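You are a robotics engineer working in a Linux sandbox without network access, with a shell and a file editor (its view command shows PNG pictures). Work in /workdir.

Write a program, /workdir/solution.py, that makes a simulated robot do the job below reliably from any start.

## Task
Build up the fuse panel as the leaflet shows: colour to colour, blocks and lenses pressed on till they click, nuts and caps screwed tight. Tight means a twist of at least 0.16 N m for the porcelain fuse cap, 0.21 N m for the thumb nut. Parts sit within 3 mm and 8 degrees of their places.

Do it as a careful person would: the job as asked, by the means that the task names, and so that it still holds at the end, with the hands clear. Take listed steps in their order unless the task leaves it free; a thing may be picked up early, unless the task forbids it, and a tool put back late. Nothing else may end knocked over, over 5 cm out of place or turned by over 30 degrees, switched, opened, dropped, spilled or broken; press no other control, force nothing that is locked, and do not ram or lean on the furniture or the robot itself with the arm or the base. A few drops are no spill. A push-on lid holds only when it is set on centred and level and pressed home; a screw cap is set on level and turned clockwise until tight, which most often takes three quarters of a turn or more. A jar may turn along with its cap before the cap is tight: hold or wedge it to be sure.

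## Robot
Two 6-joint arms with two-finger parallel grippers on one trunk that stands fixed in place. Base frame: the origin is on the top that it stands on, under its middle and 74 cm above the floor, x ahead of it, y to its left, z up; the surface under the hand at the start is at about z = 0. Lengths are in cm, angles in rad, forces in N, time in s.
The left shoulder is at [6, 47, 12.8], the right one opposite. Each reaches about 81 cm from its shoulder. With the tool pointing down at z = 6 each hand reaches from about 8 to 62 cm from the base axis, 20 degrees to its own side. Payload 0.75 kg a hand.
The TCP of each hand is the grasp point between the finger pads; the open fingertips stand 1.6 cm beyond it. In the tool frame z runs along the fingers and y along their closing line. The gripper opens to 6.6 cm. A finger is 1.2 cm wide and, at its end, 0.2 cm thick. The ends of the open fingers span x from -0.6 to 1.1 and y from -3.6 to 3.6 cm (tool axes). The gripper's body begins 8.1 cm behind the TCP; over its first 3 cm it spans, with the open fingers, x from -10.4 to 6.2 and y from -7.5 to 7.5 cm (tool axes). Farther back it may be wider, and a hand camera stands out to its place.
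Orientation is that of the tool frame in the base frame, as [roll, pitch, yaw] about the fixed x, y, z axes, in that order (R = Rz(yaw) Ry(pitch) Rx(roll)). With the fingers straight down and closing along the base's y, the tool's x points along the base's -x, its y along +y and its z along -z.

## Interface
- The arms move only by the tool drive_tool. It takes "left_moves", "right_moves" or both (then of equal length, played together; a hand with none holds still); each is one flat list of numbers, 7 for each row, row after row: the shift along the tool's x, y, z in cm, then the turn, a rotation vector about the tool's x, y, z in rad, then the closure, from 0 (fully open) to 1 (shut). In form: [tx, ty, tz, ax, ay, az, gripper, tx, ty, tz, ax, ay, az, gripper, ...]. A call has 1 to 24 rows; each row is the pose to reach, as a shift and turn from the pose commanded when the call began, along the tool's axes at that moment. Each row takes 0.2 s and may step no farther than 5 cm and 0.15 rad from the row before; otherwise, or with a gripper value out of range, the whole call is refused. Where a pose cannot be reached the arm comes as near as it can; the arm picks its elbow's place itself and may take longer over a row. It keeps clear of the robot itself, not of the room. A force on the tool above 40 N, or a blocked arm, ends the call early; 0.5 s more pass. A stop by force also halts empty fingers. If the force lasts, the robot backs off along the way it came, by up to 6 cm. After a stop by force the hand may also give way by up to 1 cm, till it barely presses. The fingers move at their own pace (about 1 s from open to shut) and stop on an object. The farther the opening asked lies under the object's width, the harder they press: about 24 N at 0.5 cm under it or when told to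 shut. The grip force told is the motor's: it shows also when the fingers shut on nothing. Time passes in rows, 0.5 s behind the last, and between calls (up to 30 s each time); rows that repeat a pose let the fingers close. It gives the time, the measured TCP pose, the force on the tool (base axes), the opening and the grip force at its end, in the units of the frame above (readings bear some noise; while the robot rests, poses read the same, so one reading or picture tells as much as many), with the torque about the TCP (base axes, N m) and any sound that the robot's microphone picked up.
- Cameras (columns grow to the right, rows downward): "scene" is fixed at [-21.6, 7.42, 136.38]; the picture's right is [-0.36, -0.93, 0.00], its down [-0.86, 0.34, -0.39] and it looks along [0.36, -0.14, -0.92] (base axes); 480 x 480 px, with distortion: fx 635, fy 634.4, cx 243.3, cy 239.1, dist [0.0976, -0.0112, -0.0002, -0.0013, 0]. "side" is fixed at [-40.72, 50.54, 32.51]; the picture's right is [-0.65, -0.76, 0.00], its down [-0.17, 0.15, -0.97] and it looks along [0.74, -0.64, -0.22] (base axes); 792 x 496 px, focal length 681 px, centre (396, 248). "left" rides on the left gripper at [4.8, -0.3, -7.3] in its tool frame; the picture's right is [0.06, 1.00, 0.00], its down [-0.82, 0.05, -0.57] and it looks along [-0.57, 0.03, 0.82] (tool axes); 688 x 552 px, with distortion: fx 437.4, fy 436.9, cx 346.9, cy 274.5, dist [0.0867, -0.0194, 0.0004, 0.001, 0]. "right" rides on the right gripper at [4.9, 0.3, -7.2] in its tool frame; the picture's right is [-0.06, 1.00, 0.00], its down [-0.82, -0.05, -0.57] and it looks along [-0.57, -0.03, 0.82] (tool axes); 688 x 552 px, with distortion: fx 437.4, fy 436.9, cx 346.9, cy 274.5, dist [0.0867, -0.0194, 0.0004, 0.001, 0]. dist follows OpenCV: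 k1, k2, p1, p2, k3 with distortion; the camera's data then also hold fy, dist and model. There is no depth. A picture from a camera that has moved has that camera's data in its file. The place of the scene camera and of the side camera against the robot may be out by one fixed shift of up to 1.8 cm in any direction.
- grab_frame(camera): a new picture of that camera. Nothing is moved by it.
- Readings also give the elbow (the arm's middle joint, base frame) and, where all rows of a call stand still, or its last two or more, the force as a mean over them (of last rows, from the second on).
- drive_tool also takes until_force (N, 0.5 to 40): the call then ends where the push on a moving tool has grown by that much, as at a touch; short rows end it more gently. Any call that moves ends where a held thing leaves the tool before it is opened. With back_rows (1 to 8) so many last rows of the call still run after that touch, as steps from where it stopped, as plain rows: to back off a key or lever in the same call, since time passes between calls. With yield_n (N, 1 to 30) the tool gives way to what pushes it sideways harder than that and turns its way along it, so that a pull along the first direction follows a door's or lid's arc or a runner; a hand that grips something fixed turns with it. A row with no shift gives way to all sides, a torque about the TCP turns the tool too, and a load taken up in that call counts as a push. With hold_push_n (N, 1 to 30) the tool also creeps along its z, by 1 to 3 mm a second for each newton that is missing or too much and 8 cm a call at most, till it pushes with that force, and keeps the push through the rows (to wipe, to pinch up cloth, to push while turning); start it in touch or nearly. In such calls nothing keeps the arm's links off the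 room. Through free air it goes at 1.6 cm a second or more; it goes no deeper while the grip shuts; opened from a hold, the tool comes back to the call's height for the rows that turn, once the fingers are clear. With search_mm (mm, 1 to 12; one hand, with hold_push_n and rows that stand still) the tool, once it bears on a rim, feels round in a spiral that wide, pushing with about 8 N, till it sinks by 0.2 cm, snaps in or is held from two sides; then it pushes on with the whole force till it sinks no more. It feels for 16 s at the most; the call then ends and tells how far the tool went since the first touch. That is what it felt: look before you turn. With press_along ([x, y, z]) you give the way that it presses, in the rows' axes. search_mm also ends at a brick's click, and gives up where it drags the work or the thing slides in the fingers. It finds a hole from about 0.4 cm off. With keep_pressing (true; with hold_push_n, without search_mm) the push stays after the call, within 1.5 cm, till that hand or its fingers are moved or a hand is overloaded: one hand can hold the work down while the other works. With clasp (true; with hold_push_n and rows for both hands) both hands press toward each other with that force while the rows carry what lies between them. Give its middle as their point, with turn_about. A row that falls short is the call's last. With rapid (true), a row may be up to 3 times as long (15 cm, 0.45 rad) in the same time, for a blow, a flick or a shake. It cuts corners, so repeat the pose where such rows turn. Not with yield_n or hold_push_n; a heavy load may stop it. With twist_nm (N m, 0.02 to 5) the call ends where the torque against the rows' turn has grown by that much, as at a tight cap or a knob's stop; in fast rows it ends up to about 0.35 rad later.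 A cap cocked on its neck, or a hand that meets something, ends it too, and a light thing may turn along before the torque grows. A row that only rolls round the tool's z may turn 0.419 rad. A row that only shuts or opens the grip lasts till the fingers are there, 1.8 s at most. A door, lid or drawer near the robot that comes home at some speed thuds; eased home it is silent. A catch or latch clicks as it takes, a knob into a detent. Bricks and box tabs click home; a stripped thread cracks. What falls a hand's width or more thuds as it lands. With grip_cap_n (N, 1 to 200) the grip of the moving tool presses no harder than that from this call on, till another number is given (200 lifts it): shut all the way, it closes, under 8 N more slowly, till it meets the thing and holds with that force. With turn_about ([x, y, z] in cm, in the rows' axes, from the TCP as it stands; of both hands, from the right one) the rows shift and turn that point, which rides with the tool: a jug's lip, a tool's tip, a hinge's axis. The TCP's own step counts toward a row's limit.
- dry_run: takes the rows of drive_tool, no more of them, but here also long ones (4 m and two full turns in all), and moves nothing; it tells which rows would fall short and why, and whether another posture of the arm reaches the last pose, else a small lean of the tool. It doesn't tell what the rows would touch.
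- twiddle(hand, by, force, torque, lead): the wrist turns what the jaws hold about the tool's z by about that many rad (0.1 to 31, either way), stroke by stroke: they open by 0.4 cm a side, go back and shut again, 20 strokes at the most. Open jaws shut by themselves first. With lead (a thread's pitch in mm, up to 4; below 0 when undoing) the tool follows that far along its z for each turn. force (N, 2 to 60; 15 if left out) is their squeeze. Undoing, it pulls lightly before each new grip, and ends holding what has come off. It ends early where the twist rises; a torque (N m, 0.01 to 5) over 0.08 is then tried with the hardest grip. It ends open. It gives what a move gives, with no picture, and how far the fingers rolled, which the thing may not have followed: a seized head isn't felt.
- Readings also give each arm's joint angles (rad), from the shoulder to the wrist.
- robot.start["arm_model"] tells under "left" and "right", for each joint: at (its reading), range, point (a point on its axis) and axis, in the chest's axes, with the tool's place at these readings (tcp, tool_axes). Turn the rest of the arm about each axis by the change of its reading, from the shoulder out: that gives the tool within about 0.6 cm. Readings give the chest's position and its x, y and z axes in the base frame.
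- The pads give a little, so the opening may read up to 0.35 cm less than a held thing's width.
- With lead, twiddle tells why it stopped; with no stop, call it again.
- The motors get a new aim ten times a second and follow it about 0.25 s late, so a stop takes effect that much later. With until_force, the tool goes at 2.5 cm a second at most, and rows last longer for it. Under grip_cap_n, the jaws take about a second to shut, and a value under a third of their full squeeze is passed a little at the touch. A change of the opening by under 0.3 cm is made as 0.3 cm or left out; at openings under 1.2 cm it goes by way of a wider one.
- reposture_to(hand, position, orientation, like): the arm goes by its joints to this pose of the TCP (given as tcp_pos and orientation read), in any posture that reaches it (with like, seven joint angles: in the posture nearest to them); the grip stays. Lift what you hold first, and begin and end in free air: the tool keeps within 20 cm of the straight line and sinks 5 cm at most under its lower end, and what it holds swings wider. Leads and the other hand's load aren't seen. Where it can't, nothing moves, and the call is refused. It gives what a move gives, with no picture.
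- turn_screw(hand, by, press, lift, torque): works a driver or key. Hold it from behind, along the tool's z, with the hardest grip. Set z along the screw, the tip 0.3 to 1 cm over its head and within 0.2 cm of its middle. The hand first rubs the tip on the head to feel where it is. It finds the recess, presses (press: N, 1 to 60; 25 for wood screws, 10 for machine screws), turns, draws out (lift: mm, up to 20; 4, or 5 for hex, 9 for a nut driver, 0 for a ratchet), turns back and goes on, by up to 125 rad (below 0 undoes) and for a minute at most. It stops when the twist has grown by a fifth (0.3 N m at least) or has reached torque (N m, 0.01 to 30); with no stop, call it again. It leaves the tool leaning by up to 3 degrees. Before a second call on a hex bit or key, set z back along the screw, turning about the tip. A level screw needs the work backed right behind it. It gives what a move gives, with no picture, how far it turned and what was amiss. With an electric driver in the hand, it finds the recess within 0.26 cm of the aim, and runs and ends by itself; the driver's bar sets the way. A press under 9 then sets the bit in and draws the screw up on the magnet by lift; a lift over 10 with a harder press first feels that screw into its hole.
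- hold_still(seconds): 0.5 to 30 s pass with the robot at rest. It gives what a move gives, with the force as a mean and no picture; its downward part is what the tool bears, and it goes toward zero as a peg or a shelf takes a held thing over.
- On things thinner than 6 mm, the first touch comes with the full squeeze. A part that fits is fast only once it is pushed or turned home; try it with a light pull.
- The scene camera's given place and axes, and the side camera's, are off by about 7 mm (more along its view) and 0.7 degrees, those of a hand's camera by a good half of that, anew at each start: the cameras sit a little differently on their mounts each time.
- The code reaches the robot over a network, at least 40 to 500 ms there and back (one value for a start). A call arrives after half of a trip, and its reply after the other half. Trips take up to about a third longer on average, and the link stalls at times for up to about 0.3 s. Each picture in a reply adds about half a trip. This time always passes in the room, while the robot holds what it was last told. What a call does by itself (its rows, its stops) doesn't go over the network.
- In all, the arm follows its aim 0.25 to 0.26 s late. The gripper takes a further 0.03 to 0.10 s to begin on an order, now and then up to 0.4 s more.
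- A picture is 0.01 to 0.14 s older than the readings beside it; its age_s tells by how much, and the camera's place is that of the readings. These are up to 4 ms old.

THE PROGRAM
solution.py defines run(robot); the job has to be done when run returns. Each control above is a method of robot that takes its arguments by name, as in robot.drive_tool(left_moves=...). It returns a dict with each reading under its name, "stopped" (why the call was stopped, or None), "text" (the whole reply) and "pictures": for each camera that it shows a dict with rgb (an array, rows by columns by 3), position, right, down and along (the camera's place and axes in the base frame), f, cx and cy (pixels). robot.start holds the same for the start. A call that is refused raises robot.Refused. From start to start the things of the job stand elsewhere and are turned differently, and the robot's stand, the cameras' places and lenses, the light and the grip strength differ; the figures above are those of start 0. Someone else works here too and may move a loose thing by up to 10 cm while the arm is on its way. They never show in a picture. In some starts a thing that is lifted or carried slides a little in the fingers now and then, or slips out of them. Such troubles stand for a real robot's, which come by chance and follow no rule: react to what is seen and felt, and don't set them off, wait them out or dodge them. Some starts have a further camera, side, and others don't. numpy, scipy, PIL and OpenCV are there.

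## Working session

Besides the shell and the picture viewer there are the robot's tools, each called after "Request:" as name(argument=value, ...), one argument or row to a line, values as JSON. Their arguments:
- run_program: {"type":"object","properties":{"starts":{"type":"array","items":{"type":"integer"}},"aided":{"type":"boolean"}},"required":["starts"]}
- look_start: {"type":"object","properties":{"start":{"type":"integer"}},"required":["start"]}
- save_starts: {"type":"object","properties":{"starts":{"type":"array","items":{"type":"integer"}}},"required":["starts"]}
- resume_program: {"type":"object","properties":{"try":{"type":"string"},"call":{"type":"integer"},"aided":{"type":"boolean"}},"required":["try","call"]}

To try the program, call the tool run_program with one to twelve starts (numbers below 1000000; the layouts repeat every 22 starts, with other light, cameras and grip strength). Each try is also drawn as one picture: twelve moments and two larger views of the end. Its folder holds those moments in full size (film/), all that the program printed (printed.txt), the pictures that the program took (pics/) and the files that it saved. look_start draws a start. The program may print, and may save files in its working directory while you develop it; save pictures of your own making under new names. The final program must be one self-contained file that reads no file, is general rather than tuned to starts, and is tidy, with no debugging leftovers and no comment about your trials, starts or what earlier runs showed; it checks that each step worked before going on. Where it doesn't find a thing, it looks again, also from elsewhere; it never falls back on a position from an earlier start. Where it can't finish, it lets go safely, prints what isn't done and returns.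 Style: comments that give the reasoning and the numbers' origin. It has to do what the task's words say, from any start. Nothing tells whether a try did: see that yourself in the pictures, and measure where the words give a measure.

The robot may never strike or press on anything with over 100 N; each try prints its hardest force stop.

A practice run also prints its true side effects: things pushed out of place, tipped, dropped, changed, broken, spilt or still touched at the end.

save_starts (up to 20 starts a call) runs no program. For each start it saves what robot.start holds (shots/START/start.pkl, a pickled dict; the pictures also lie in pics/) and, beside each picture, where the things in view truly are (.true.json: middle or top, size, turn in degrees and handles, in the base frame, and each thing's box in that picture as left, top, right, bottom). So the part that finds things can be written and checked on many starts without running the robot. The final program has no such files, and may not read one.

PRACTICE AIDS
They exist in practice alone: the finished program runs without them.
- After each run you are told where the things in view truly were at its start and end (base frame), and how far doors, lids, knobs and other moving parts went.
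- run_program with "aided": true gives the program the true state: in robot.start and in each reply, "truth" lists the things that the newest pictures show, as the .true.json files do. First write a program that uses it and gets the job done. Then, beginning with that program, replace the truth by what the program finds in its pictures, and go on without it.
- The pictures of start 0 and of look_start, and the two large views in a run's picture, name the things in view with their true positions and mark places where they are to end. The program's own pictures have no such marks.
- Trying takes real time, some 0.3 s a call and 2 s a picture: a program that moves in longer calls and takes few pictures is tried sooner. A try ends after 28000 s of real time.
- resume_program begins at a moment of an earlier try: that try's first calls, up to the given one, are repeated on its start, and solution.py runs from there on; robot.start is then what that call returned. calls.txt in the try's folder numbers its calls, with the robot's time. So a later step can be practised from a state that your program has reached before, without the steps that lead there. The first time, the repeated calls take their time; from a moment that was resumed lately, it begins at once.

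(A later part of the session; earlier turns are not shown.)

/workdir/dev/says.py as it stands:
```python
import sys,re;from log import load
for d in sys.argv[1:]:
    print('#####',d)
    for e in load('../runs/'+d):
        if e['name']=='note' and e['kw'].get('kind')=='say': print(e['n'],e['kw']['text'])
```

```bash
cd /workdir/dev; sed -i "s/print(e\['n'\],e\['kw'\]\['text'\])/print(e['n'],re.sub(r'right joints allow[^]]*\\\\]( \\\\| )?|np.float64','',e['kw']['text']))/" says.py; python3 says.py 006_start6 006_start3 006_start0 | grep -A8 -E "== ring|####" | grep -vE "^--|survey|Trace|File|say\(|~~|raise|above" | cut -c1-200
```

```text
##### 006_start6
93 == block blue 98.3
164 == ring green 316.3
191 hover green ring held [0.22 0.03 2.93] 0.60 -> [ 0.02  0.   -0.03 -0.04  0.16  0.06] 0.57 panel [-0.   -0.02 -0.   -0.07 -0.13 -0.  ] 0.82 278
196  settled xyz [-6.5   3.02  4.45] tilt 0.1 F [-2.5, -4.3, -1.4] w 2.35 
198  entered xyz [-6.5   2.98  3.82] tilt 0.2 F [-0.7, 0.5, 4.9] w 2.35 
199  down xyz [-6.52  2.95  3.  ] tilt 0.2 F [0.7, 3.5, 9.9] w 2.35 
200  open xyz [-6.37  2.87  2.62] tilt 0.5 F [-0.3, 1.1, 2.7] w 3.43 
202  truth green gauge ring [-6.45  2.99  4.  ] 0 [3.1, 4.9] panel [23.4, -10.8, 3.0] -91.0
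202 == ring red 371.0
211 hover red ring held [0.12 0.03 2.56] 0.56 -> [ 0.01  0.   -0.01 -0.09  0.17 -0.  ] 0.52 panel [ 0.02  0.01  0.    0.11 -0.09  0.01] 0.80 328
214  settled xyz [-0.01  2.96  4.26] tilt 0.2 F [1.0, 1.0, 0.9] w 2.3 
216  entered xyz [-0.1   3.    3.65] tilt 0.2 F [0.1, 1.4, 3.0] w 2.3 
217  down xyz [-0.04  2.98  3.04] tilt 0.1 F [-1.4, 2.1, 10.9] w 2.3 
218  open xyz [-0.29  2.53  3.05] tilt 0.2 F [-1.5, 1.0, 10.5] w 3.36 
220  truth red gauge ring [0.05 3.   4.  ] 0 [3.1, 4.9] panel [23.4, -10.8, 3.0] -91.0
220 == ring blue 393.7
263 hover blue ring held [0.14 0.03 2.76] 0.51 -> [ 0.01  0.01 -0.01  0.    0.26  0.01] 0.58 panel [ 0.03 -0.03  0.01  0.12 -0.01 -0.02] 0.69 386
264  settled xyz [6.48 2.98 4.44] tilt 0.4 F [0.3, 0.0, 1.2] w 2.35 
266  entered xyz [6.4  2.95 3.46] tilt 0.4 F [-0.8, 2.4, 2.3] w 2.35 
267  down xyz [6.39 2.91 2.98] tilt 0.3 F [-1.0, 1.9, 5.4] w 2.35 
268  open xyz [6.66 3.12 2.85] tilt 0.2 F [0.1, 3.2, 7.9] w 3.36 
270  truth blue gauge ring [6.55 2.91 4.  ] 0 [3.1, 4.9] panel [23.4, -10.8, 3.0] -91.0
270 == cartridge green 479.6
##### 006_start3
95 == block blue 84.0
152 == ring green 338.3
178 hover green ring held [0.15 0.06 2.38] 0.47 -> [ 0.02  0.01 -0.01 -0.21  0.33  0.04] 0.52 panel [ 0.07 -0.02  0.01 -0.16  0.19  0.05] 0.80 282
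184  settled xyz [-6.46  3.02  4.5 ] tilt 0.3 F [-1.5, -3.9, 0.7] w 2.38 
186  entered xyz [-6.46  3.01  3.67] tilt 0.2 F [-0.4, 0.1, 2.1] w 2.38 
187  down xyz [-6.51  2.97  3.26] tilt 0.2 F [-0.1, -1.2, 13.0] w 2.38 
188  open xyz [-6.42  3.01  3.26] tilt 0.1 F [0.0, -0.6, -0.4] w 3.36 
190  truth green gauge ring [-6.45  3.09  4.  ] 0 [3.1, 4.9] panel [16.0, -12.3, 3.0] -91.0
190 == ring red 386.6
217 hover red ring held [0.39 0.06 2.72] 0.46 -> [ 0.03  0.02 -0.03 -0.26  0.24 -0.01] 0.49 panel [-0.   -0.04 -0.01  0.01  0.06  0.04] 0.76 367
223  settled xyz [-0.1   3.13  4.37] tilt 0.0 F [1.2, 1.2, -2.6] w 2.35 
225  entered xyz [0.08 3.06 3.86] tilt 0.3 F [-0.1, 0.8, 2.4] w 2.35 
226  down xyz [-0.01  3.04  2.97] tilt 0.3 F [-0.5, 1.0, 6.9] w 2.35 
227  open xyz [0.   3.05 2.97] tilt 0.3 F [0.0, -0.3, 0.0] w 3.36 
229  truth red gauge ring [0.05 3.1  4.  ] 0 [3.1, 4.9] panel [16.0, -12.3, 3.0] -91.0
229 == ring blue 438.4
258 hover blue ring held [0.31 0.06 2.53] 0.52 -> [ 0.02  0.01 -0.03 -0.21 -0.2  -0.  ] 0.47 panel [-0.05 -0.05  0.04  0.06  0.12  0.04] 0.77 398
262  settled xyz [6.51 2.96 4.23] tilt 0.4 F [-0.2, 0.7, 0.1] w 2.33 
264  entered xyz [6.61 2.91 3.6 ] tilt 0.3 F [-1.3, 1.4, 2.6] w 2.33 
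265  down xyz [6.51 2.95 3.05] tilt 0.2 F [-2.4, -1.9, 10.5] w 2.33 
266  open xyz [6.51 2.95 3.05] tilt 0.2 F [0.7, 0.0, 0.6] w 3.43 
268  truth blue gauge ring [6.55 2.91 4.  ] 0 [3.1, 4.9] panel [16.0, -12.3, 3.0] -91.0
268 == cartridge green 492.7
##### 006_start0
93 == block blue 90.5
123 hover blue block held [0.42 0.02 2.56] 0.58 -> [ 0.01 -0.   -0.02  0.28 -0.14  0.12] 0.54 panel [ 0.16 -0.1   0.07  0.04 -0.07 -0.06] 0.81 158
129  settled xyz [-10.73   2.63   2.3 ] tilt 0.8 F [4.2, 6.3, -1.5] w 1.4 
131  entered xyz [-10.89   2.5    2.02] tilt 0.3 F [0.1, 0.2, 1.9] w 1.4 
132  push10 xyz [-10.85   2.62   1.61] tilt 0.4 F [-1.3, -0.8, 10.1] w 1.4 
133  push20 xyz [-10.84   2.63   1.49] tilt 0.7 F [-3.2, -5.7, 20.5] w 1.4 heard: snap
162 == ring green 272.9
191 hover green ring held [0.3  0.02 2.86] 0.49 -> [ 0.01  0.   -0.02 -0.09  0.41 -0.02] 0.50 panel [ 0.16 -0.08  0.03 -0.21 -0.12  0.03] 0.79 220
193  settled xyz [-6.48  2.99  4.37] tilt 0.4 F [-0.7, -0.9, 2.0] w 2.34 
195  entered xyz [-6.52  2.96  3.66] tilt 0.1 F [-0.7, -0.6, 0.9] w 2.34 
196  down xyz [-6.53  3.05  2.97] tilt 0.2 F [0.4, -0.5, 5.7] w 2.34 
197  open xyz [-6.36  3.27  2.94] tilt 0.1 F [-2.0, -3.9, 5.0] w 3.33 
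199  truth green gauge ring [-6.62  2.95  4.  ] 0 [3.1, 4.9] panel [28.4, -14.6, 3.0] -94.0
199 == ring red 326.6
230 hover red ring held [0.27 0.02 2.4 ] 0.61 -> [ 0.01  0.   -0.01  0.04  0.12  0.02] 0.55 panel [ 0.08 -0.04  0.01 -0.06 -0.12 -0.06] 0.81 270
236  settled xyz [-0.13  3.06  4.3 ] tilt 0.7 F [0.8, 1.3, 1.6] w 2.38 
238  entered xyz [0.09 2.98 3.52] tilt 0.1 F [0.3, 0.3, 1.8] w 2.38 
239  down xyz [0.12 2.95 3.4 ] tilt 0.1 F [-2.6, -4.5, 11.4] w 2.38 
240  open xyz [-0.09  2.56  3.39] tilt 0.2 F [-3.9, -4.7, 14.9] w 3.33 
242  truth red gauge ring [-0.1  2.9  4. ] 0 [3.1, 4.9] panel [28.4, -14.6, 3.0] -94.0
242 == ring blue 383.2
253 hover blue ring held [0.44 0.01 2.84] 0.49 -> [ 0.01  0.   -0.01 -0.02  0.13 -0.07] 0.51 panel [-0.   -0.03 -0.   -0.12 -0.12 -0.03] 0.84 285
254  settled xyz [6.54 3.01 4.54] tilt 0.1 F [1.0, 0.4, 2.0] w 2.34 
256  entered xyz [6.55 3.02 3.56] tilt 0.1 F [1.7, 1.8, 1.5] w 2.34 
257  down xyz [6.57 3.06 2.97] tilt 0.3 F [0.1, 0.1, 7.6] w 2.34 
258  open xyz [6.77 3.35 2.95] tilt 0.6 F [2.9, -0.7, 6.0] w 3.36 
260  truth blue gauge ring [6.4  3.05 4.  ] 0 [3.1, 4.9] panel [28.4, -14.6, 3.0] -94.0
260 == cartridge green 402.9
```

```bash
cd /workdir/dev; python3 says.py 006_start6 006_start3 006_start12 | grep -A13 -E "== (nut|cap)" | grep -E "==|hover|entered|down|push4|twiddle|truth" | cut -c1-250 | grep -v "^--"
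```

```text
381 == nut brass 645.8
392 hover brass nut held [-0.34  0.03  2.14] 0.36 -> [ 0.02 -0.   -0.01  0.13  1.77  0.04] 0.42 panel [-0.02 -0.02  0.21  0.04 -0.07 -0.07] 0.62 257
395  entered xyz [-10.8   -4.27   5.57] tilt 0.2 F [0.7, -0.4, 2.2] w 2.88 
396  down xyz [-10.95  -4.36   5.26] tilt 0.3 F [0.3, 1.7, 7.6] w 2.88 
397  push4 xyz [-10.96  -4.38   5.23] tilt 0.4 F [-1.1, -2.3, 4.2] w 2.86 
399  twiddle xyz [-10.32  -4.86   3.67] tilt 3.1 F [-1.6, -5.5, -1.0] w 3.98 fingers rolled: 3.84 | strokes: 2 | stopped: the grip shut on nothing
401 say(b,'==',kind,c,b.arms['right'].reply['clock']);held=b.fetch(kind,c);insert(b,held,np.array(xy),entry,seat)
401 == nut brass 728.6
412 hover brass nut held [-0.44  0.03  2.1 ] 0.39 -> [-0.02 -0.    0.06 -0.04  2.74 -0.11] 0.30 panel [-0.1  -0.08  0.17  0.2   0.09  0.25] 0.64 262
416  entered xyz [10.69 -4.17  5.53] tilt 0.2 F [-0.8, 0.2, 4.9] w 2.69 
417  down xyz [10.82 -4.28  5.11] tilt 0.3 F [-1.6, -3.1, 13.2] w 2.69 
418  push4 xyz [10.89 -4.32  5.05] tilt 0.3 F [-0.3, -0.9, 8.1] w 2.69 
420  twiddle xyz [ 9.83 -4.23  5.21] tilt 0.8 F [-0.1, -0.3, -0.2] w 0.0 fingers rolled: 2.793 | strokes: 2 | stopped: the grip shut on nothing
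424  truth thumb nut [ 9.07 -3.74  5.2 ] 0 [4.4, 5.9] panel [23.4, -10.7, 3.0] -91.0
424 == lens orange 795.5
433 hover orange lens held [0.45 0.04 2.1 ] 0.79 -> [ 0.05  0.    0.11  0.01 -1.5  -0.02] 0.63 panel [-0.13  0.06  0.12  0.   -0.22 -0.01] 0.46 332
489 == cap white 902.5
532 hover white cap held [-0.2   0.03  4.98] 0.62 -> [-0.    0.    0.01 -0.06  0.05  0.12] 0.67 panel [ 0.04  0.    0.12 -0.22 -0.15 -0.1 ] 0.66 181
535  entered xyz [-6.46  2.97  6.38] tilt 0.2 F [0.0, 0.4, 1.9] w 4.08 
536  down xyz [-6.36  2.78  3.96] tilt 0.5 F [-1.7, -2.6, 14.5] w 3.98 
537  push4 xyz [-6.36  2.78  3.97] tilt 0.5 F [-1.7, -3.6, 5.3] w 3.98 
539  twiddle xyz [-6.36  2.93  3.83] tilt 2.5 F [0.1, 0.5, -0.2] w 6.14 fingers rolled: 7.575 | strokes: 8
541  twiddle xyz [-6.24  2.95  3.05] tilt 2.2 F [1.3, 1.5, -0.7] w 6.6 fingers rolled: 9.006 | strokes: 4
543  twiddle xyz [-6.63  2.39  2.85] tilt 1.8 F [1.4, 3.7, 1.5] w 6.6 fingers rolled: 1.92 | strokes: 5 | stopped: the twist at the wrist rose to the torque asked for
547 == cap white 1186.6
590 hover white cap held [0.06 0.02 5.3 ] 0.66 -> [ 0.01  0.01 -0.01 -0.07 -0.08  0.18] 0.66 panel [ 0.08  0.    0.08  0.03 -0.17  0.05] 0.64 203
593  entered xyz [-0.07  3.07  6.6 ] tilt 0.2 F [0.8, 0.1, 2.4] w 4.06 
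594  down xyz [-0.92  3.86  5.57] tilt 3.4 F [2.1, -1.3, 22.8] w 4.03 
595  push4 xyz [-0.15  3.52  5.53] tilt 1.2 F [1.9, -1.2, 5.4] w 4.01 
597  twiddle xyz [-0.83  3.23  5.49] tilt 0.4 F [0.5, 0.7, 0.1] w 0.05 fingers rolled: 2.793 | strokes: 2 | stopped: the grip shut on nothing
601  truth porcelain fuse cap [2.34 3.44 6.5 ] 83 [3.2, 9.8] panel [23.4, -10.7, 3.0] -91.0
601 == cap white 1299.0
645 hover white cap held [-0.18  0.03  4.86] 0.66 -> [ 0.01  0.   -0.   -0.01  0.01  0.09] 0.68 panel [ 0.01  0.02  0.09 -0.33 -0.06 -0.  ] 0.62 219
653  entered xyz [6.74 3.04 6.82] tilt 0.5 F [-1.2, -3.6, 12.1] w 3.98 
654  down xyz [6.41 3.15 4.19] tilt 0.5 F [-3.7, -6.4, 22.2] w 4.01 
655  push4 xyz [6.6  3.   4.07] tilt 0.5 F [-2.5, -2.8, 6.2] w 3.98 
657  twiddle xyz [6.4  3.24 2.45] tilt 1.9 F [-0.3, 0.4, 2.1] w 0.0 fingers rolled: 2.88 | strokes: 4 | stopped: the grip shut on nothing
659 say(b,'==',kind,c,b.arms['right'].reply['clock']);held=b.fetch(kind,c);insert(b,held,np.array(xy),entry,seat)
403 == nut brass 673.4
415 hover brass nut held [-0.6   0.02  2.06] 0.44 -> [-0.15  0.01  0.17 -0.14  4.09  0.03] 0.35 panel [-0.12  0.16  0.15 -0.03 -0.01 -0.11] 0.48 274
423  entered xyz [-10.9   -4.29   6.02] tilt 0.6 F [0.6, 1.3, 1.4] w 2.71 
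424  down xyz [-11.    -4.57   5.43] tilt 0.7 F [-1.7, -0.6, 8.7] w 2.69 
425  push4 xyz [-11.01  -4.57   5.39] tilt 0.7 F [0.2, 0.4, 4.1] w 2.69 
427  twiddle xyz [-12.16  -5.37   5.89] tilt 6.5 F [-0.2, 2.6, 0.4] w 0.0 fingers rolled: 0.0 | strokes: 0 | stopped: the grip shut on nothing
431 == nut brass 739.6
440 hover brass nut held [-0.64  0.04  2.34] 0.34 -> [-0.06  0.01  0.01  0.07 -4.13 -0.01] 0.34 panel [-0.12  0.05  0.1   0.08 -0.02 -0.09] 0.61 217
448  entered xyz [10.83 -4.07  5.55] tilt 0.2 F [-0.4, 1.6, 1.4] w 2.69 
449  down xyz [10.69 -4.15  4.91] tilt 0.3 F [0.9, 2.1, 3.6] w 2.69 
450  push4 xyz [10.61 -4.15  4.47] tilt 0.4 F [0.0, 2.1, 12.4] w 2.69 
452  twiddle xyz [10.54 -4.39  4.16] tilt 1.7 F [-0.9, -1.5, -0.9] w 4.2 fingers rolled: 9.006 | strokes: 5
454  twiddle xyz [11.44 -3.73  4.09] tilt 6.4 F [0.3, -1.2, 0.1] w 4.22 fingers rolled: 9.006 | strokes: 4
456  twiddle xyz [11.56 -4.    5.  ] tilt 6.9 F [-0.5, -0.8, 1.9] w 6.6 fingers rolled: 6.632 | strokes: 3
460  truth thumb nut [10.78 -4.31  5.4 ] 0 [4.7, 6.2] panel [16.0, -12.3, 3.0] -91.0
460 == lens orange 900.8
470 hover orange lens held [0.32 0.06 2.14] 0.76 -> [-0.    0.01  0.04 -0.04  1.61 -0.01] 0.65 panel [-0.    0.04  0.16 -0.08 -0.18  0.43] 0.37 418
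533 == cap white 995.7
    self.put_down(held, move.grip, move.target)
  File "solution.py", line 1653, in put_down
561 == cap white 1003.4
    say(b,'==',kind,c,b.arms['right'].reply['clock']);held=b.fetch(kind,c);insert(b,held,np.array(xy),entry,seat)
564 == cap white 1051.7
    say(b,'==',kind,c,b.arms['right'].reply['clock']);held=b.fetch(kind,c);insert(b,held,np.array(xy),entry,seat)
93 == block blue 97.5
384 == nut brass 659.2
395 hover brass nut held [-0.45 -0.09  2.27] 0.43 -> [-0.07 -0.    0.08  0.17 -0.94  0.03] 0.38 panel [-0.07 -0.12  0.15  0.18 -0.12 -0.17] 0.45 263
400  entered xyz [-10.77  -4.16   5.66] tilt 0.1 F [-1.6, -1.5, 13.3] w 2.69 
401  down xyz [-10.65  -4.07   4.71] tilt 0.4 F [-0.3, 0.5, 6.7] w 2.69 
402  push4 xyz [-10.65  -4.07   4.71] tilt 0.4 F [-0.9, -0.8, 9.2] w 2.69 
404  twiddle xyz [-11.06  -4.66   4.54] tilt 11.3 F [2.1, 2.8, 0.1] w 6.59 fingers rolled: 8.727 | strokes: 4
406  twiddle xyz [-10.92  -4.44   4.31] tilt 9.9 F [1.4, 2.0, -0.7] w 4.22 fingers rolled: 9.006 | strokes: 4
408  twiddle xyz [-11.19  -4.83   4.21] tilt 8.6 F [-5.6, -10.8, 16.0] w 6.34 fingers rolled: 9.006 | strokes: 6
412  truth thumb nut [-10.8   -4.19   5.4 ] 0 [4.7, 6.2] panel [22.1, -27.1, 3.0] 6.0
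412 == nut brass 870.7
439 hover brass nut held [-0.61 -0.09  2.09] 0.43 -> [-0.05 -0.01  0.05  0.18 -1.64 -0.05] 0.31 panel [-0.08  0.13  0.13  0.08 -0.01 -0.46] 0.48 241
447  entered xyz [10.9  -4.07  5.62] tilt 0.4 F [0.3, -0.6, 3.0] w 2.72 
448  down xyz [11.07 -4.16  5.4 ] tilt 0.6 F [-0.5, -1.7, 11.1] w 2.69 
449  push4 xyz [10.89 -4.23  5.3 ] tilt 0.3 F [-0.7, -2.7, 9.2] w 2.69 
451  twiddle xyz [10.68 -4.44  5.85] tilt 9.1 F [0.5, 0.6, 1.1] w 6.59 fingers rolled: 4.416 | strokes: 5
453  twiddle xyz [10.52 -4.45  5.9 ] tilt 9.1 F [-0.9, -0.8, 0.0] w 0.0 fingers rolled: 0.0 | strokes: 0 | stopped: the grip shut on nothing
455 say(b,'==',kind,c,b.arms['right'].reply['clock']);held=b.fetch(kind,c);insert(b,held,np.array(xy),entry,seat)
535 == cap white 1130.7
562 hover white cap held [-0.07 -0.1   4.96] 0.63 -> [ 0.01 -0.01 -0.    0.13  0.07  0.17] 0.65 panel [-0.27  0.18  0.07  0.39  0.01 -0.49] 0.71 191
568  entered xyz [-6.49  2.91  6.58] tilt 0.1 F [0.3, -0.3, 2.6] w 4.1 
569  down xyz [-6.42  2.88  3.99] tilt 0.2 F [0.0, -3.5, 18.7] w 4.1 
570  push4 xyz [-6.41  2.89  3.99] tilt 0.3 F [2.4, -0.6, 8.6] w 4.1 
572  twiddle xyz [-6.27  2.93  3.58] tilt 0.5 F [1.1, -0.3, -0.4] w 6.21 fingers rolled: 9.006 | strokes: 5
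574  twiddle xyz [-6.37  3.07  3.09] tilt 0.2 F [-0.6, 1.0, -0.5] w 6.34 fingers rolled: 9.006 | strokes: 5
576  twiddle xyz [-6.31  3.01  3.05] tilt 0.3 F [0.9, 0.6, -0.5] w 6.59 fingers rolled: 0.75 | strokes: 2 | stopped: the twist at the wrist rose to the torque asked for
580 == cap white 1304.1
640 hover white cap held [ 0.18 -0.06  5.14] 0.62 -> [ 0.   -0.02  0.    0.2   0.08  0.17] 0.62 panel [-0.27  0.13  0.07  0.4   0.   -0.23] 0.62 212
645  entered xyz [-0.01  2.93  6.47] tilt 0.4 F [-0.7, 0.7, 1.6] w 4.06 
646  down xyz [0.15 3.02 3.92] tilt 0.3 F [-2.0, -3.5, 19.7] w 3.97 
647  push4 xyz [0.16 3.02 3.92] tilt 0.2 F [-0.2, -1.3, 8.0] w 3.97 
649  twiddle xyz [0.3  3.29 3.03] tilt 1.4 F [-0.1, 0.2, 0.9] w 6.59 fingers rolled: 5.306 | strokes: 4
651  twiddle xyz [0.49 3.4  1.64] tilt 1.3 F [3.5, 0.0, 0.2] w 6.5 fingers rolled: 1.798 | strokes: 3
653  twiddle xyz [-0.05  3.29  1.14] tilt 2.9 F [0.3, 0.3, 0.3] w 6.59 fingers rolled: 5.637 | strokes: 4
655 say(b,'==',kind,c,b.arms['right'].reply['clock']);held=b.fetch(kind,c);insert(b,held,np.array(xy),entry,seat)
655 == cap white 1618.7
    say(b,'==',kind,c,b.arms['right'].reply['clock']);held=b.fetch(kind,c);insert(b,held,np.array(xy),entry,seat)
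```

```bash
cd /workdir; ls; ls src dev runs; wc -l src/*.py dev/*.py; cat src/s1_geometry.py src/s2_models.py
```

```text
dev
pics
runs
shots
solution.py
src
start0
v
dev:
a1.py
a2.py
a3.py
a4.py
a5.py
a6.py
a7.py
b1.py
b2.py
ba.py
ba2.py
build.py
c1.py
c2.py
c3.py
c4.py
c5.py
c6.py
c7.py
c8.py
d1.py
d2.py
d3.py
d4.py
data.py
e1.py
exp1.py
exp2.py
exp3.py
fing.pkl
g.pkl
g2.pkl
geo.py
kin.py
log.py
mont.py
obs.pkl
parts.pkl
rp.py
says.py
sol.py
state.py
vis0.py

runs:
003_start0
004_start0
004_start1
004_start2
004_start3
005_start0
005_start1
005_start11
005_start12
005_start16
005_start3
005_start6
005_start9
006_start0
006_start12
006_start3
006_start6

src:
s1_geometry.py
s2_models.py
s3_vision.py
s4_arm.py
s5_parts.py
s6_scene.py
s7_motion.py
s8_handling.py
   162 src/s1_geometry.py
   148 src/s2_models.py
   331 src/s3_vision.py
   206 src/s4_arm.py
   204 src/s5_parts.py
   125 src/s6_scene.py
   300 src/s7_motion.py
   212 src/s8_handling.py
    24 dev/a1.py
     5 dev/a2.py
    20 dev/a3.py
    33 dev/a4.py
    13 dev/a5.py
    26 dev/a6.py
    60 dev/a7.py
    20 dev/b1.py
    15 dev/b2.py
    56 dev/ba.py
    17 dev/ba2.py
     7 dev/build.py
    31 dev/c1.py
    20 dev/c2.py
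    15 dev/c3.py
    10 dev/c4.py
    11 dev/c5.py
    24 dev/c6.py
    46 dev/c7.py
    27 dev/c8.py
    29 dev/d1.py
    13 dev/d2.py
    21 dev/d3.py
    11 dev/d4.py
    25 dev/data.py
    15 dev/e1.py
    51 dev/exp1.py
    87 dev/exp2.py
    69 dev/exp3.py
    28 dev/geo.py
    39 dev/kin.py
    26 dev/log.py
    12 dev/mont.py
    18 dev/rp.py
     5 dev/says.py
  1688 dev/sol.py
    12 dev/state.py
   109 dev/vis0.py
  4426 total
from collections import namedtuple
from copy import copy
from dataclasses import dataclass, replace
from functools import lru_cache
from itertools import combinations, islice, product

import cv2
import numpy as np
from scipy.optimize import least_squares
from scipy.spatial.transform import Rotation

cv2.setNumThreads(1)


class Trouble(Exception):
    """A step did not work out; the message says which."""


# ---------------------------------------------------------------- geometry
# Poses are 4 x 4 matrices; lengths are in cm, angles in rad.

X, Y, Z = np.eye(3)
norm = np.linalg.norm


def rot_x(a):
    c, s = np.cos(a), np.sin(a)
    return np.array([[1, 0, 0], [0, c, -s], [0, s, c]])


def rot_y(a):
    c, s = np.cos(a), np.sin(a)
    return np.array([[c, 0, s], [0, 1, 0], [-s, 0, c]])


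def rot_z(a):
    c, s = np.cos(a), np.sin(a)
    return np.array([[c, -s, 0], [s, c, 0], [0, 0, 1]])


def rot(vector):
    return cv2.Rodrigues(np.array(vector, float))[0]


def rotvec(R):
    return Rotation.from_matrix(R).as_rotvec()


def pose(R=np.eye(3), p=(0, 0, 0)):
    T = np.eye(4)
    T[:3, :3], T[:3, 3] = R, p
    return T


def shift(x=0., y=0., z=0.):
    return pose(p=(x, y, z))


def inv(T):
    return pose(T[:3, :3].T, -T[:3, :3].T @ T[:3, 3])


def apply(T, points):
    return np.asarray(points) @ T[:3, :3].T + T[:3, 3]


def nudged(T, step):
    """T shifted by step[:3] and turned about its own origin by step[3:], in the outer axes."""
    return pose(rot(step[3:]) @ T[:3, :3], T[:3, 3] + step[:3])


def difference(T, origin):
    """The step that nudges origin to T."""
    return np.r_[T[:3, 3] - origin[:3, 3], rotvec(T[:3, :3] @ origin[:3, :3].T)]


def angle_between(a, b):
    return np.arccos(np.clip(a @ b / norm(a) / norm(b), -1, 1))


def swing(a, b):
    """The smallest rotation that takes the direction a to the direction b."""
    axis = np.cross(a, b)
    return rot(axis / max(norm(axis), 1e-9) * angle_between(a, b))


def yaw_of(T):
    return np.arctan2(T[1, 0], T[0, 0])


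def wrap(a):
    return (a + np.pi) % (2 * np.pi) - np.pi


DOWN = np.diag([-1., 1., -1.])      # fingers straight down, closing along y


# -------------------------------------------------------------- kinematics
# Link lengths and joint ranges are those of robot.start["arm_model"]. Of its
# seven joints the third never moves; the other six are a waist, a shoulder,
# an elbow and a spherical wrist.

UPPER_ARM = np.array([5.955, 0., 30.])
FOREARM = 30.
HAND = 19.975
# Inside the true ranges by a margin for the readings' errors. The elbow is
# kept bent and the wrist on one side of its singularity, so that every pose
# has one posture and straight joint paths join all postures.
JOINT_LOW = np.array([-2.9, -1.7, .5, -1.9, .35, -2.93])
JOINT_HIGH = np.array([2.9, 1.15, 2.95, 1.9, 2.12, 2.93])


def links(shoulder, q):
    """Elbow, wrist, the six joint axes and the tool's pose at the joint angles q."""
    waist = rot_z(q[0])
    upper = waist @ rot_y(q[1])
    fore = upper @ rot_y(q[2])
    rolled = fore @ rot_z(q[3])
    tool = rolled @ rot_y(q[4]) @ rot_z(q[5])
    elbow = shoulder + upper @ UPPER_ARM
    wrist = elbow + FOREARM * fore[:, 2]
    axes = np.array([Z, waist[:, 1], waist[:, 1], fore[:, 2], rolled[:, 1], tool[:, 2]])
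    return elbow, wrist, axes, pose(tool, wrist + HAND * tool[:, 2])


def forward(shoulder, q):
    return links(shoulder, q)[3]


def inverse(shoulder, T):
    """The joint angles for the tool pose T, or None beyond the arm's length."""
    x, y, z = T[:3, 3] - HAND * T[:3, 2] - shoulder
    upper, crook = norm(UPPER_ARM), np.arctan2(UPPER_ARM[0], UPPER_ARM[2])
    cosine = (x * x + y * y + z * z - upper ** 2 - FOREARM ** 2) / (2 * upper * FOREARM)
    if abs(cosine) > 1:
        return None
    bend = np.arccos(cosine)
    q0, q2 = np.arctan2(y, x), bend + crook
    q1 = np.arctan2(np.hypot(x, y), z) - crook - np.arctan2(FOREARM * np.sin(bend),
                                                            upper + FOREARM * cosine)
    W = (rot_z(q0) @ rot_y(q1 + q2)).T @ T[:3, :3]
    return np.array([q0, q1, q2, np.arctan2(W[1, 2], W[0, 2]),
                     np.arccos(np.clip(W[2, 2], -1, 1)), np.arctan2(W[2, 1], -W[2, 0])])


def jacobian(shoulder, q, point):
    """Shift of a point that rides on the tool, and the tool's turn, per rad of each joint."""
    elbow, wrist, axes, _ = links(shoulder, q)
    pivots = np.array([shoulder, shoulder, elbow, wrist, wrist, wrist])
    return np.r_[np.cross(axes, point - pivots).T, axes.T]


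def weight_torque(shoulder, q):
    """Torque (N m) of the arm's own weight about each joint, for links of about 0.75 kg."""
    elbow, wrist, axes, tool = links(shoulder, q)
    pivots = np.array([shoulder, shoulder, elbow, wrist, wrist, wrist])
    torque = np.zeros(6)
    for centre, joints in (((shoulder + elbow) / 2, 2), ((elbow + wrist) / 2, 3),
                           (wrist + 9 * tool[:3, 2], 6)):
        lever = (centre - pivots[:joints]) / 100
        torque[:joints] += 7.3 * (lever[:, 0] * axes[:joints, 1] - lever[:, 1] * axes[:joints, 0])
    return torque


# ------------------------------------------------------------------ models
# A model is a list of convex shapes. Dimensions were measured by fitting
# these shapes to hand-camera pictures from many sides.

# layer: higher ones cover lower ones. foot: edges below this z lie in their
# own shadow and are not used. facing: a flat mark that shows to this side only.
# glossy: a flat face that may mirror a lamp.
Shape = namedtuple('Shape', 'points colour layer foot facing glossy',
                   defaults=(0, -99., None, False))


def lathe(profile, x=0., y=0., sides=32):
    """Points of a body of revolution with the given (radius, z) profile."""
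    a = np.arange(sides) * 2 * np.pi / sides
    return np.concatenate([np.c_[x + r * np.cos(a), y + r * np.sin(a), np.full(sides, z)]
                           for r, z in profile])


def box(x, y, size_x, size_y, bottom, top, rounding=0.):
    signs = np.array(list(product((-1, 1), repeat=3)))
    half = np.array([size_x, size_y, top - bottom]) / 2 - rounding
    corners = signs * half + [x, y, (bottom + top) / 2]
    if not rounding:
        return corners
    octant = [[np.cos(a) * np.cos(e), np.sin(a) * np.cos(e), np.sin(e)]
              for a in np.radians([0, 30, 60, 90]) for e in np.radians([0, 30, 60])] + [Z]
    return (corners[:, None] + rounding * signs[:, None] * np.array(octant)).reshape(-1, 3)


# The panel's frame: x along the board, y toward the sockets, z = 0 on the table.
BOARD = (26., 13.6, 1.4)
SOCKETS = {'green': (-6.5, 3.), 'red': (0., 3.), 'blue': (6.5, 3.)}
CLIPS = {'blue': (-10.8, 2.6), 'green': (10.8, 2.6)}
LAMPS = [(-6.5, -4.2), (0., -4.2), (6.5, -4.2)]
STUDS = [(-10.8, -4.2), (10.8, -4.2)]
POSTS = [(-10.8, 6.25), (10.8, 6.25)]
NECK_TOP, SPACER_TOP, BULB_TOP, STUD_TOP = 4.01, 3.92, 5.49, 5.96
PLATE, RIB_Y, RIB_TOP = .3, -1., 1.7        # the cover's thickness, and the rib that it is held by


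def bare_panel():
    top = BOARD[2]
    shapes = [Shape(box(0, 0, 25.91, 13.55, 0, top, .08), 'board', 0, 1.)]
    for x, y in SOCKETS.values():
        shapes += [Shape(box(x, y, 5.15, 5.15, top, 3.01, .2), 'white', 2, 2.5),
                   Shape(lathe([(1.65, 3.01), (1.65, 3.91), (1.55, NECK_TOP)], x, y), 'brass', 3),
                   Shape(lathe([(1.35, NECK_TOP)], x, y), 'any', 3)]
    for x, y in LAMPS:
        shapes += [Shape(lathe([(.71, top), (.71, 4.37)], x, y), 'black', 4),
                   Shape(lathe([(.54, 4.37), (.54, 5.16), (.38, BULB_TOP)], x, y), 'bulb', 4)]
    for colour, (x, y) in CLIPS.items():
        shapes.append(Shape(box(x, y, 1.43, 4.6, top, top), colour, 1))
        for end in (-1, 1):
            shapes += [Shape(box(x, y + end * 2.1, 2.2, 1.1, top, 2.), 'any', 2),
                       Shape(box(x, y + end * 2.51, 2.2, .28, 2., 2.), 'steel', 2.5)]
    for places, radius in ((STUDS, .8), (POSTS, .4)):
        for x, y in places:
            shapes += [Shape(lathe([(radius, top), (radius, SPACER_TOP)], x, y), 'any', 4),
                       Shape(lathe([(radius, SPACER_TOP)], x, y), 'steel', 4)]
    for x, y in STUDS:
        shapes.append(Shape(lathe([(.39, SPACER_TOP), (.39, 5.76), (.24, STUD_TOP)], x, y),
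                            'steel', 4))
    return shapes


def disc(radius, z, colour, x=0., y=0., layer=0, side=1, glossy=False):
    return Shape(lathe([(radius, z)], x, y), colour, layer, facing=side * Z, glossy=glossy)


@lru_cache(maxsize=None)
def part_model(kind, colour):
    """A part's shapes, upright as it is built in, with z = 0 at its underside."""
    if kind == 'ring':
        return [Shape(lathe([(1.25, 0), (1.25, 1.78)]), 'dark ' + colour, foot=.5),
                disc(1.25, 1.78, colour, glossy=True), disc(.57, 1.58, 'black', layer=1),
                disc(.57, 0, 'black', layer=1, side=-1)]
    if kind == 'nut':
        return [Shape(lathe([(1.46, 0), (1.46, 1.5)]), 'dark brass', foot=.5),
                disc(1.46, 1.5, 'brass', glossy=True), disc(.4, 1.5, 'black')]
    if kind == 'lens':
        return [Shape(lathe([(1.03, 0), (1.03, 1.64), (.83, 1.95), (.3, 2.08)]), 'orange'),
                disc(.72, 0, 'any', side=-1)]
    if kind == 'block':
        return [Shape(box(0, 0, 1.47, 4.55, 0, 2.04, .1), colour)] + [
            disc(.26, 2.08, 'brass', y=y, layer=1) for y in (-1.45, -.48, .48, 1.45)]
    if kind == 'cartridge':
        body = [(.5, 0, 1.25, 'any'), (1.05, 1.25, 2.2, 'dark white'), (1.05, 2.2, 3.75, colour),
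                (1.05, 3.75, 4.5, 'white'), (.9, 4.5, 4.8, 'steel')]
        return [Shape(lathe([(r, low), (r, high)]), coat, glossy=coat == 'steel')
                for r, low, high, coat in body] + [disc(.54, 4.8, colour)]
    if kind == 'cap':
        return [Shape(lathe([(1.97, 0), (1.97, 1.42)]), 'brass'), disc(1.75, 0, 'any', side=-1),
                Shape(lathe([(2.07, 1.42), (2.07, 5.3), (1.77, 5.8)]), 'white'),
                disc(.66, 5.8, 'dark grey')]
    # The cover, in the frame of the panel that it fits.
    shapes = [Shape(box(0, 0, 26, 13.6, PLATE, PLATE), 'grey'),
              Shape(box(0, RIB_Y, 17.5, .8, PLATE, RIB_TOP), 'any', 2)]
    for name, (x, y) in SOCKETS.items():
        shapes += [Shape(lathe([(2.79, PLATE)], x, y + .03, 64), name, 1),
                   Shape(lathe([(2.4, PLATE)], x, y + .03, 64), 'any', 1)]
    return shapes + [disc(radius, PLATE, 'table', x, y, 1)
                     for places, radius in ((LAMPS, .83), (STUDS, .47)) for x, y in places]


def placed(model, T, layer, floor):
    """What shows above a floor of a model that is moved into another model's frame."""
    shapes = [s._replace(points=apply(T, s.points), layer=layer, foot=floor + .1,
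                         facing=None if s.facing is None else T[:3, :3] @ s.facing) for s in model]
    return [s._replace(points=np.maximum(s.points, [-99, -99, floor]))
            for s in shapes if s.points[:, 2].max() > floor + .05]


def panel_model(built):
    """The panel with the parts that have been built in."""
    model = bare_panel()
    covers = [part for part in built if part.kind == 'cover']
    layer, floor = (9, SPACER_TOP + PLATE) if covers else (4, NECK_TOP)
    for cover in covers:
        standing = [shape for shape in model if shape.layer == 4]
        necks = [shape._replace(layer=8, foot=3.8) for shape in model if shape.layer == 3]
        plate = [shape._replace(points=apply(cover.pose, shape.points), layer=(5, 6, 9)[shape.layer],
                                colour='any' if shape.colour == 'table' else shape.colour)
                 for shape in cover.model]
        model += plate + necks + placed(standing, np.eye(4), layer, floor)
    for part in built:
        if part.kind == 'block':
            model += placed(part.model, part.pose, 2.7, 2.)
        elif part.kind not in ('ring', 'cover'):
            model += placed(part.model, part.pose, layer + .1 * (part.kind != 'cartridge'), floor)
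    return model


def finger_shapes(width):
    """The edges of both fingers that the hand's camera sees, in the tool's frame."""
    blade = np.array([[.873, 0, 1.6], [.873, .132, 1.6], [-.13, 0, 1.586],
                      [-2.148, .565, -4], [1.585, 1.782, -2]])
    return [Shape((blade + [0, width / 2, 0]) * [1, side, 1], 'black', foot=-1.95)
            for side in (-1, 1)]


def finger_screens(width):
    """Hulls that cover all of the fingers and their carriages in the hand's picture."""
    blade = [[.873, 0, 1.6], [.873, .132, 1.6], [-.13, 0, 1.586], [-3.05, .82, -6.5], [1.98, 2.7, -4]]
    carriage = [[2.52, .6, -4.2], [2.52, 9, -4.2], [-3.05, 9, -6.5], [-3.05, .82, -6.5]]
    return [(np.array(hull) + [0, width / 2, 0]) * [1, side, 1]
            for hull in (blade, carriage) for side in (-1, 1)]
```

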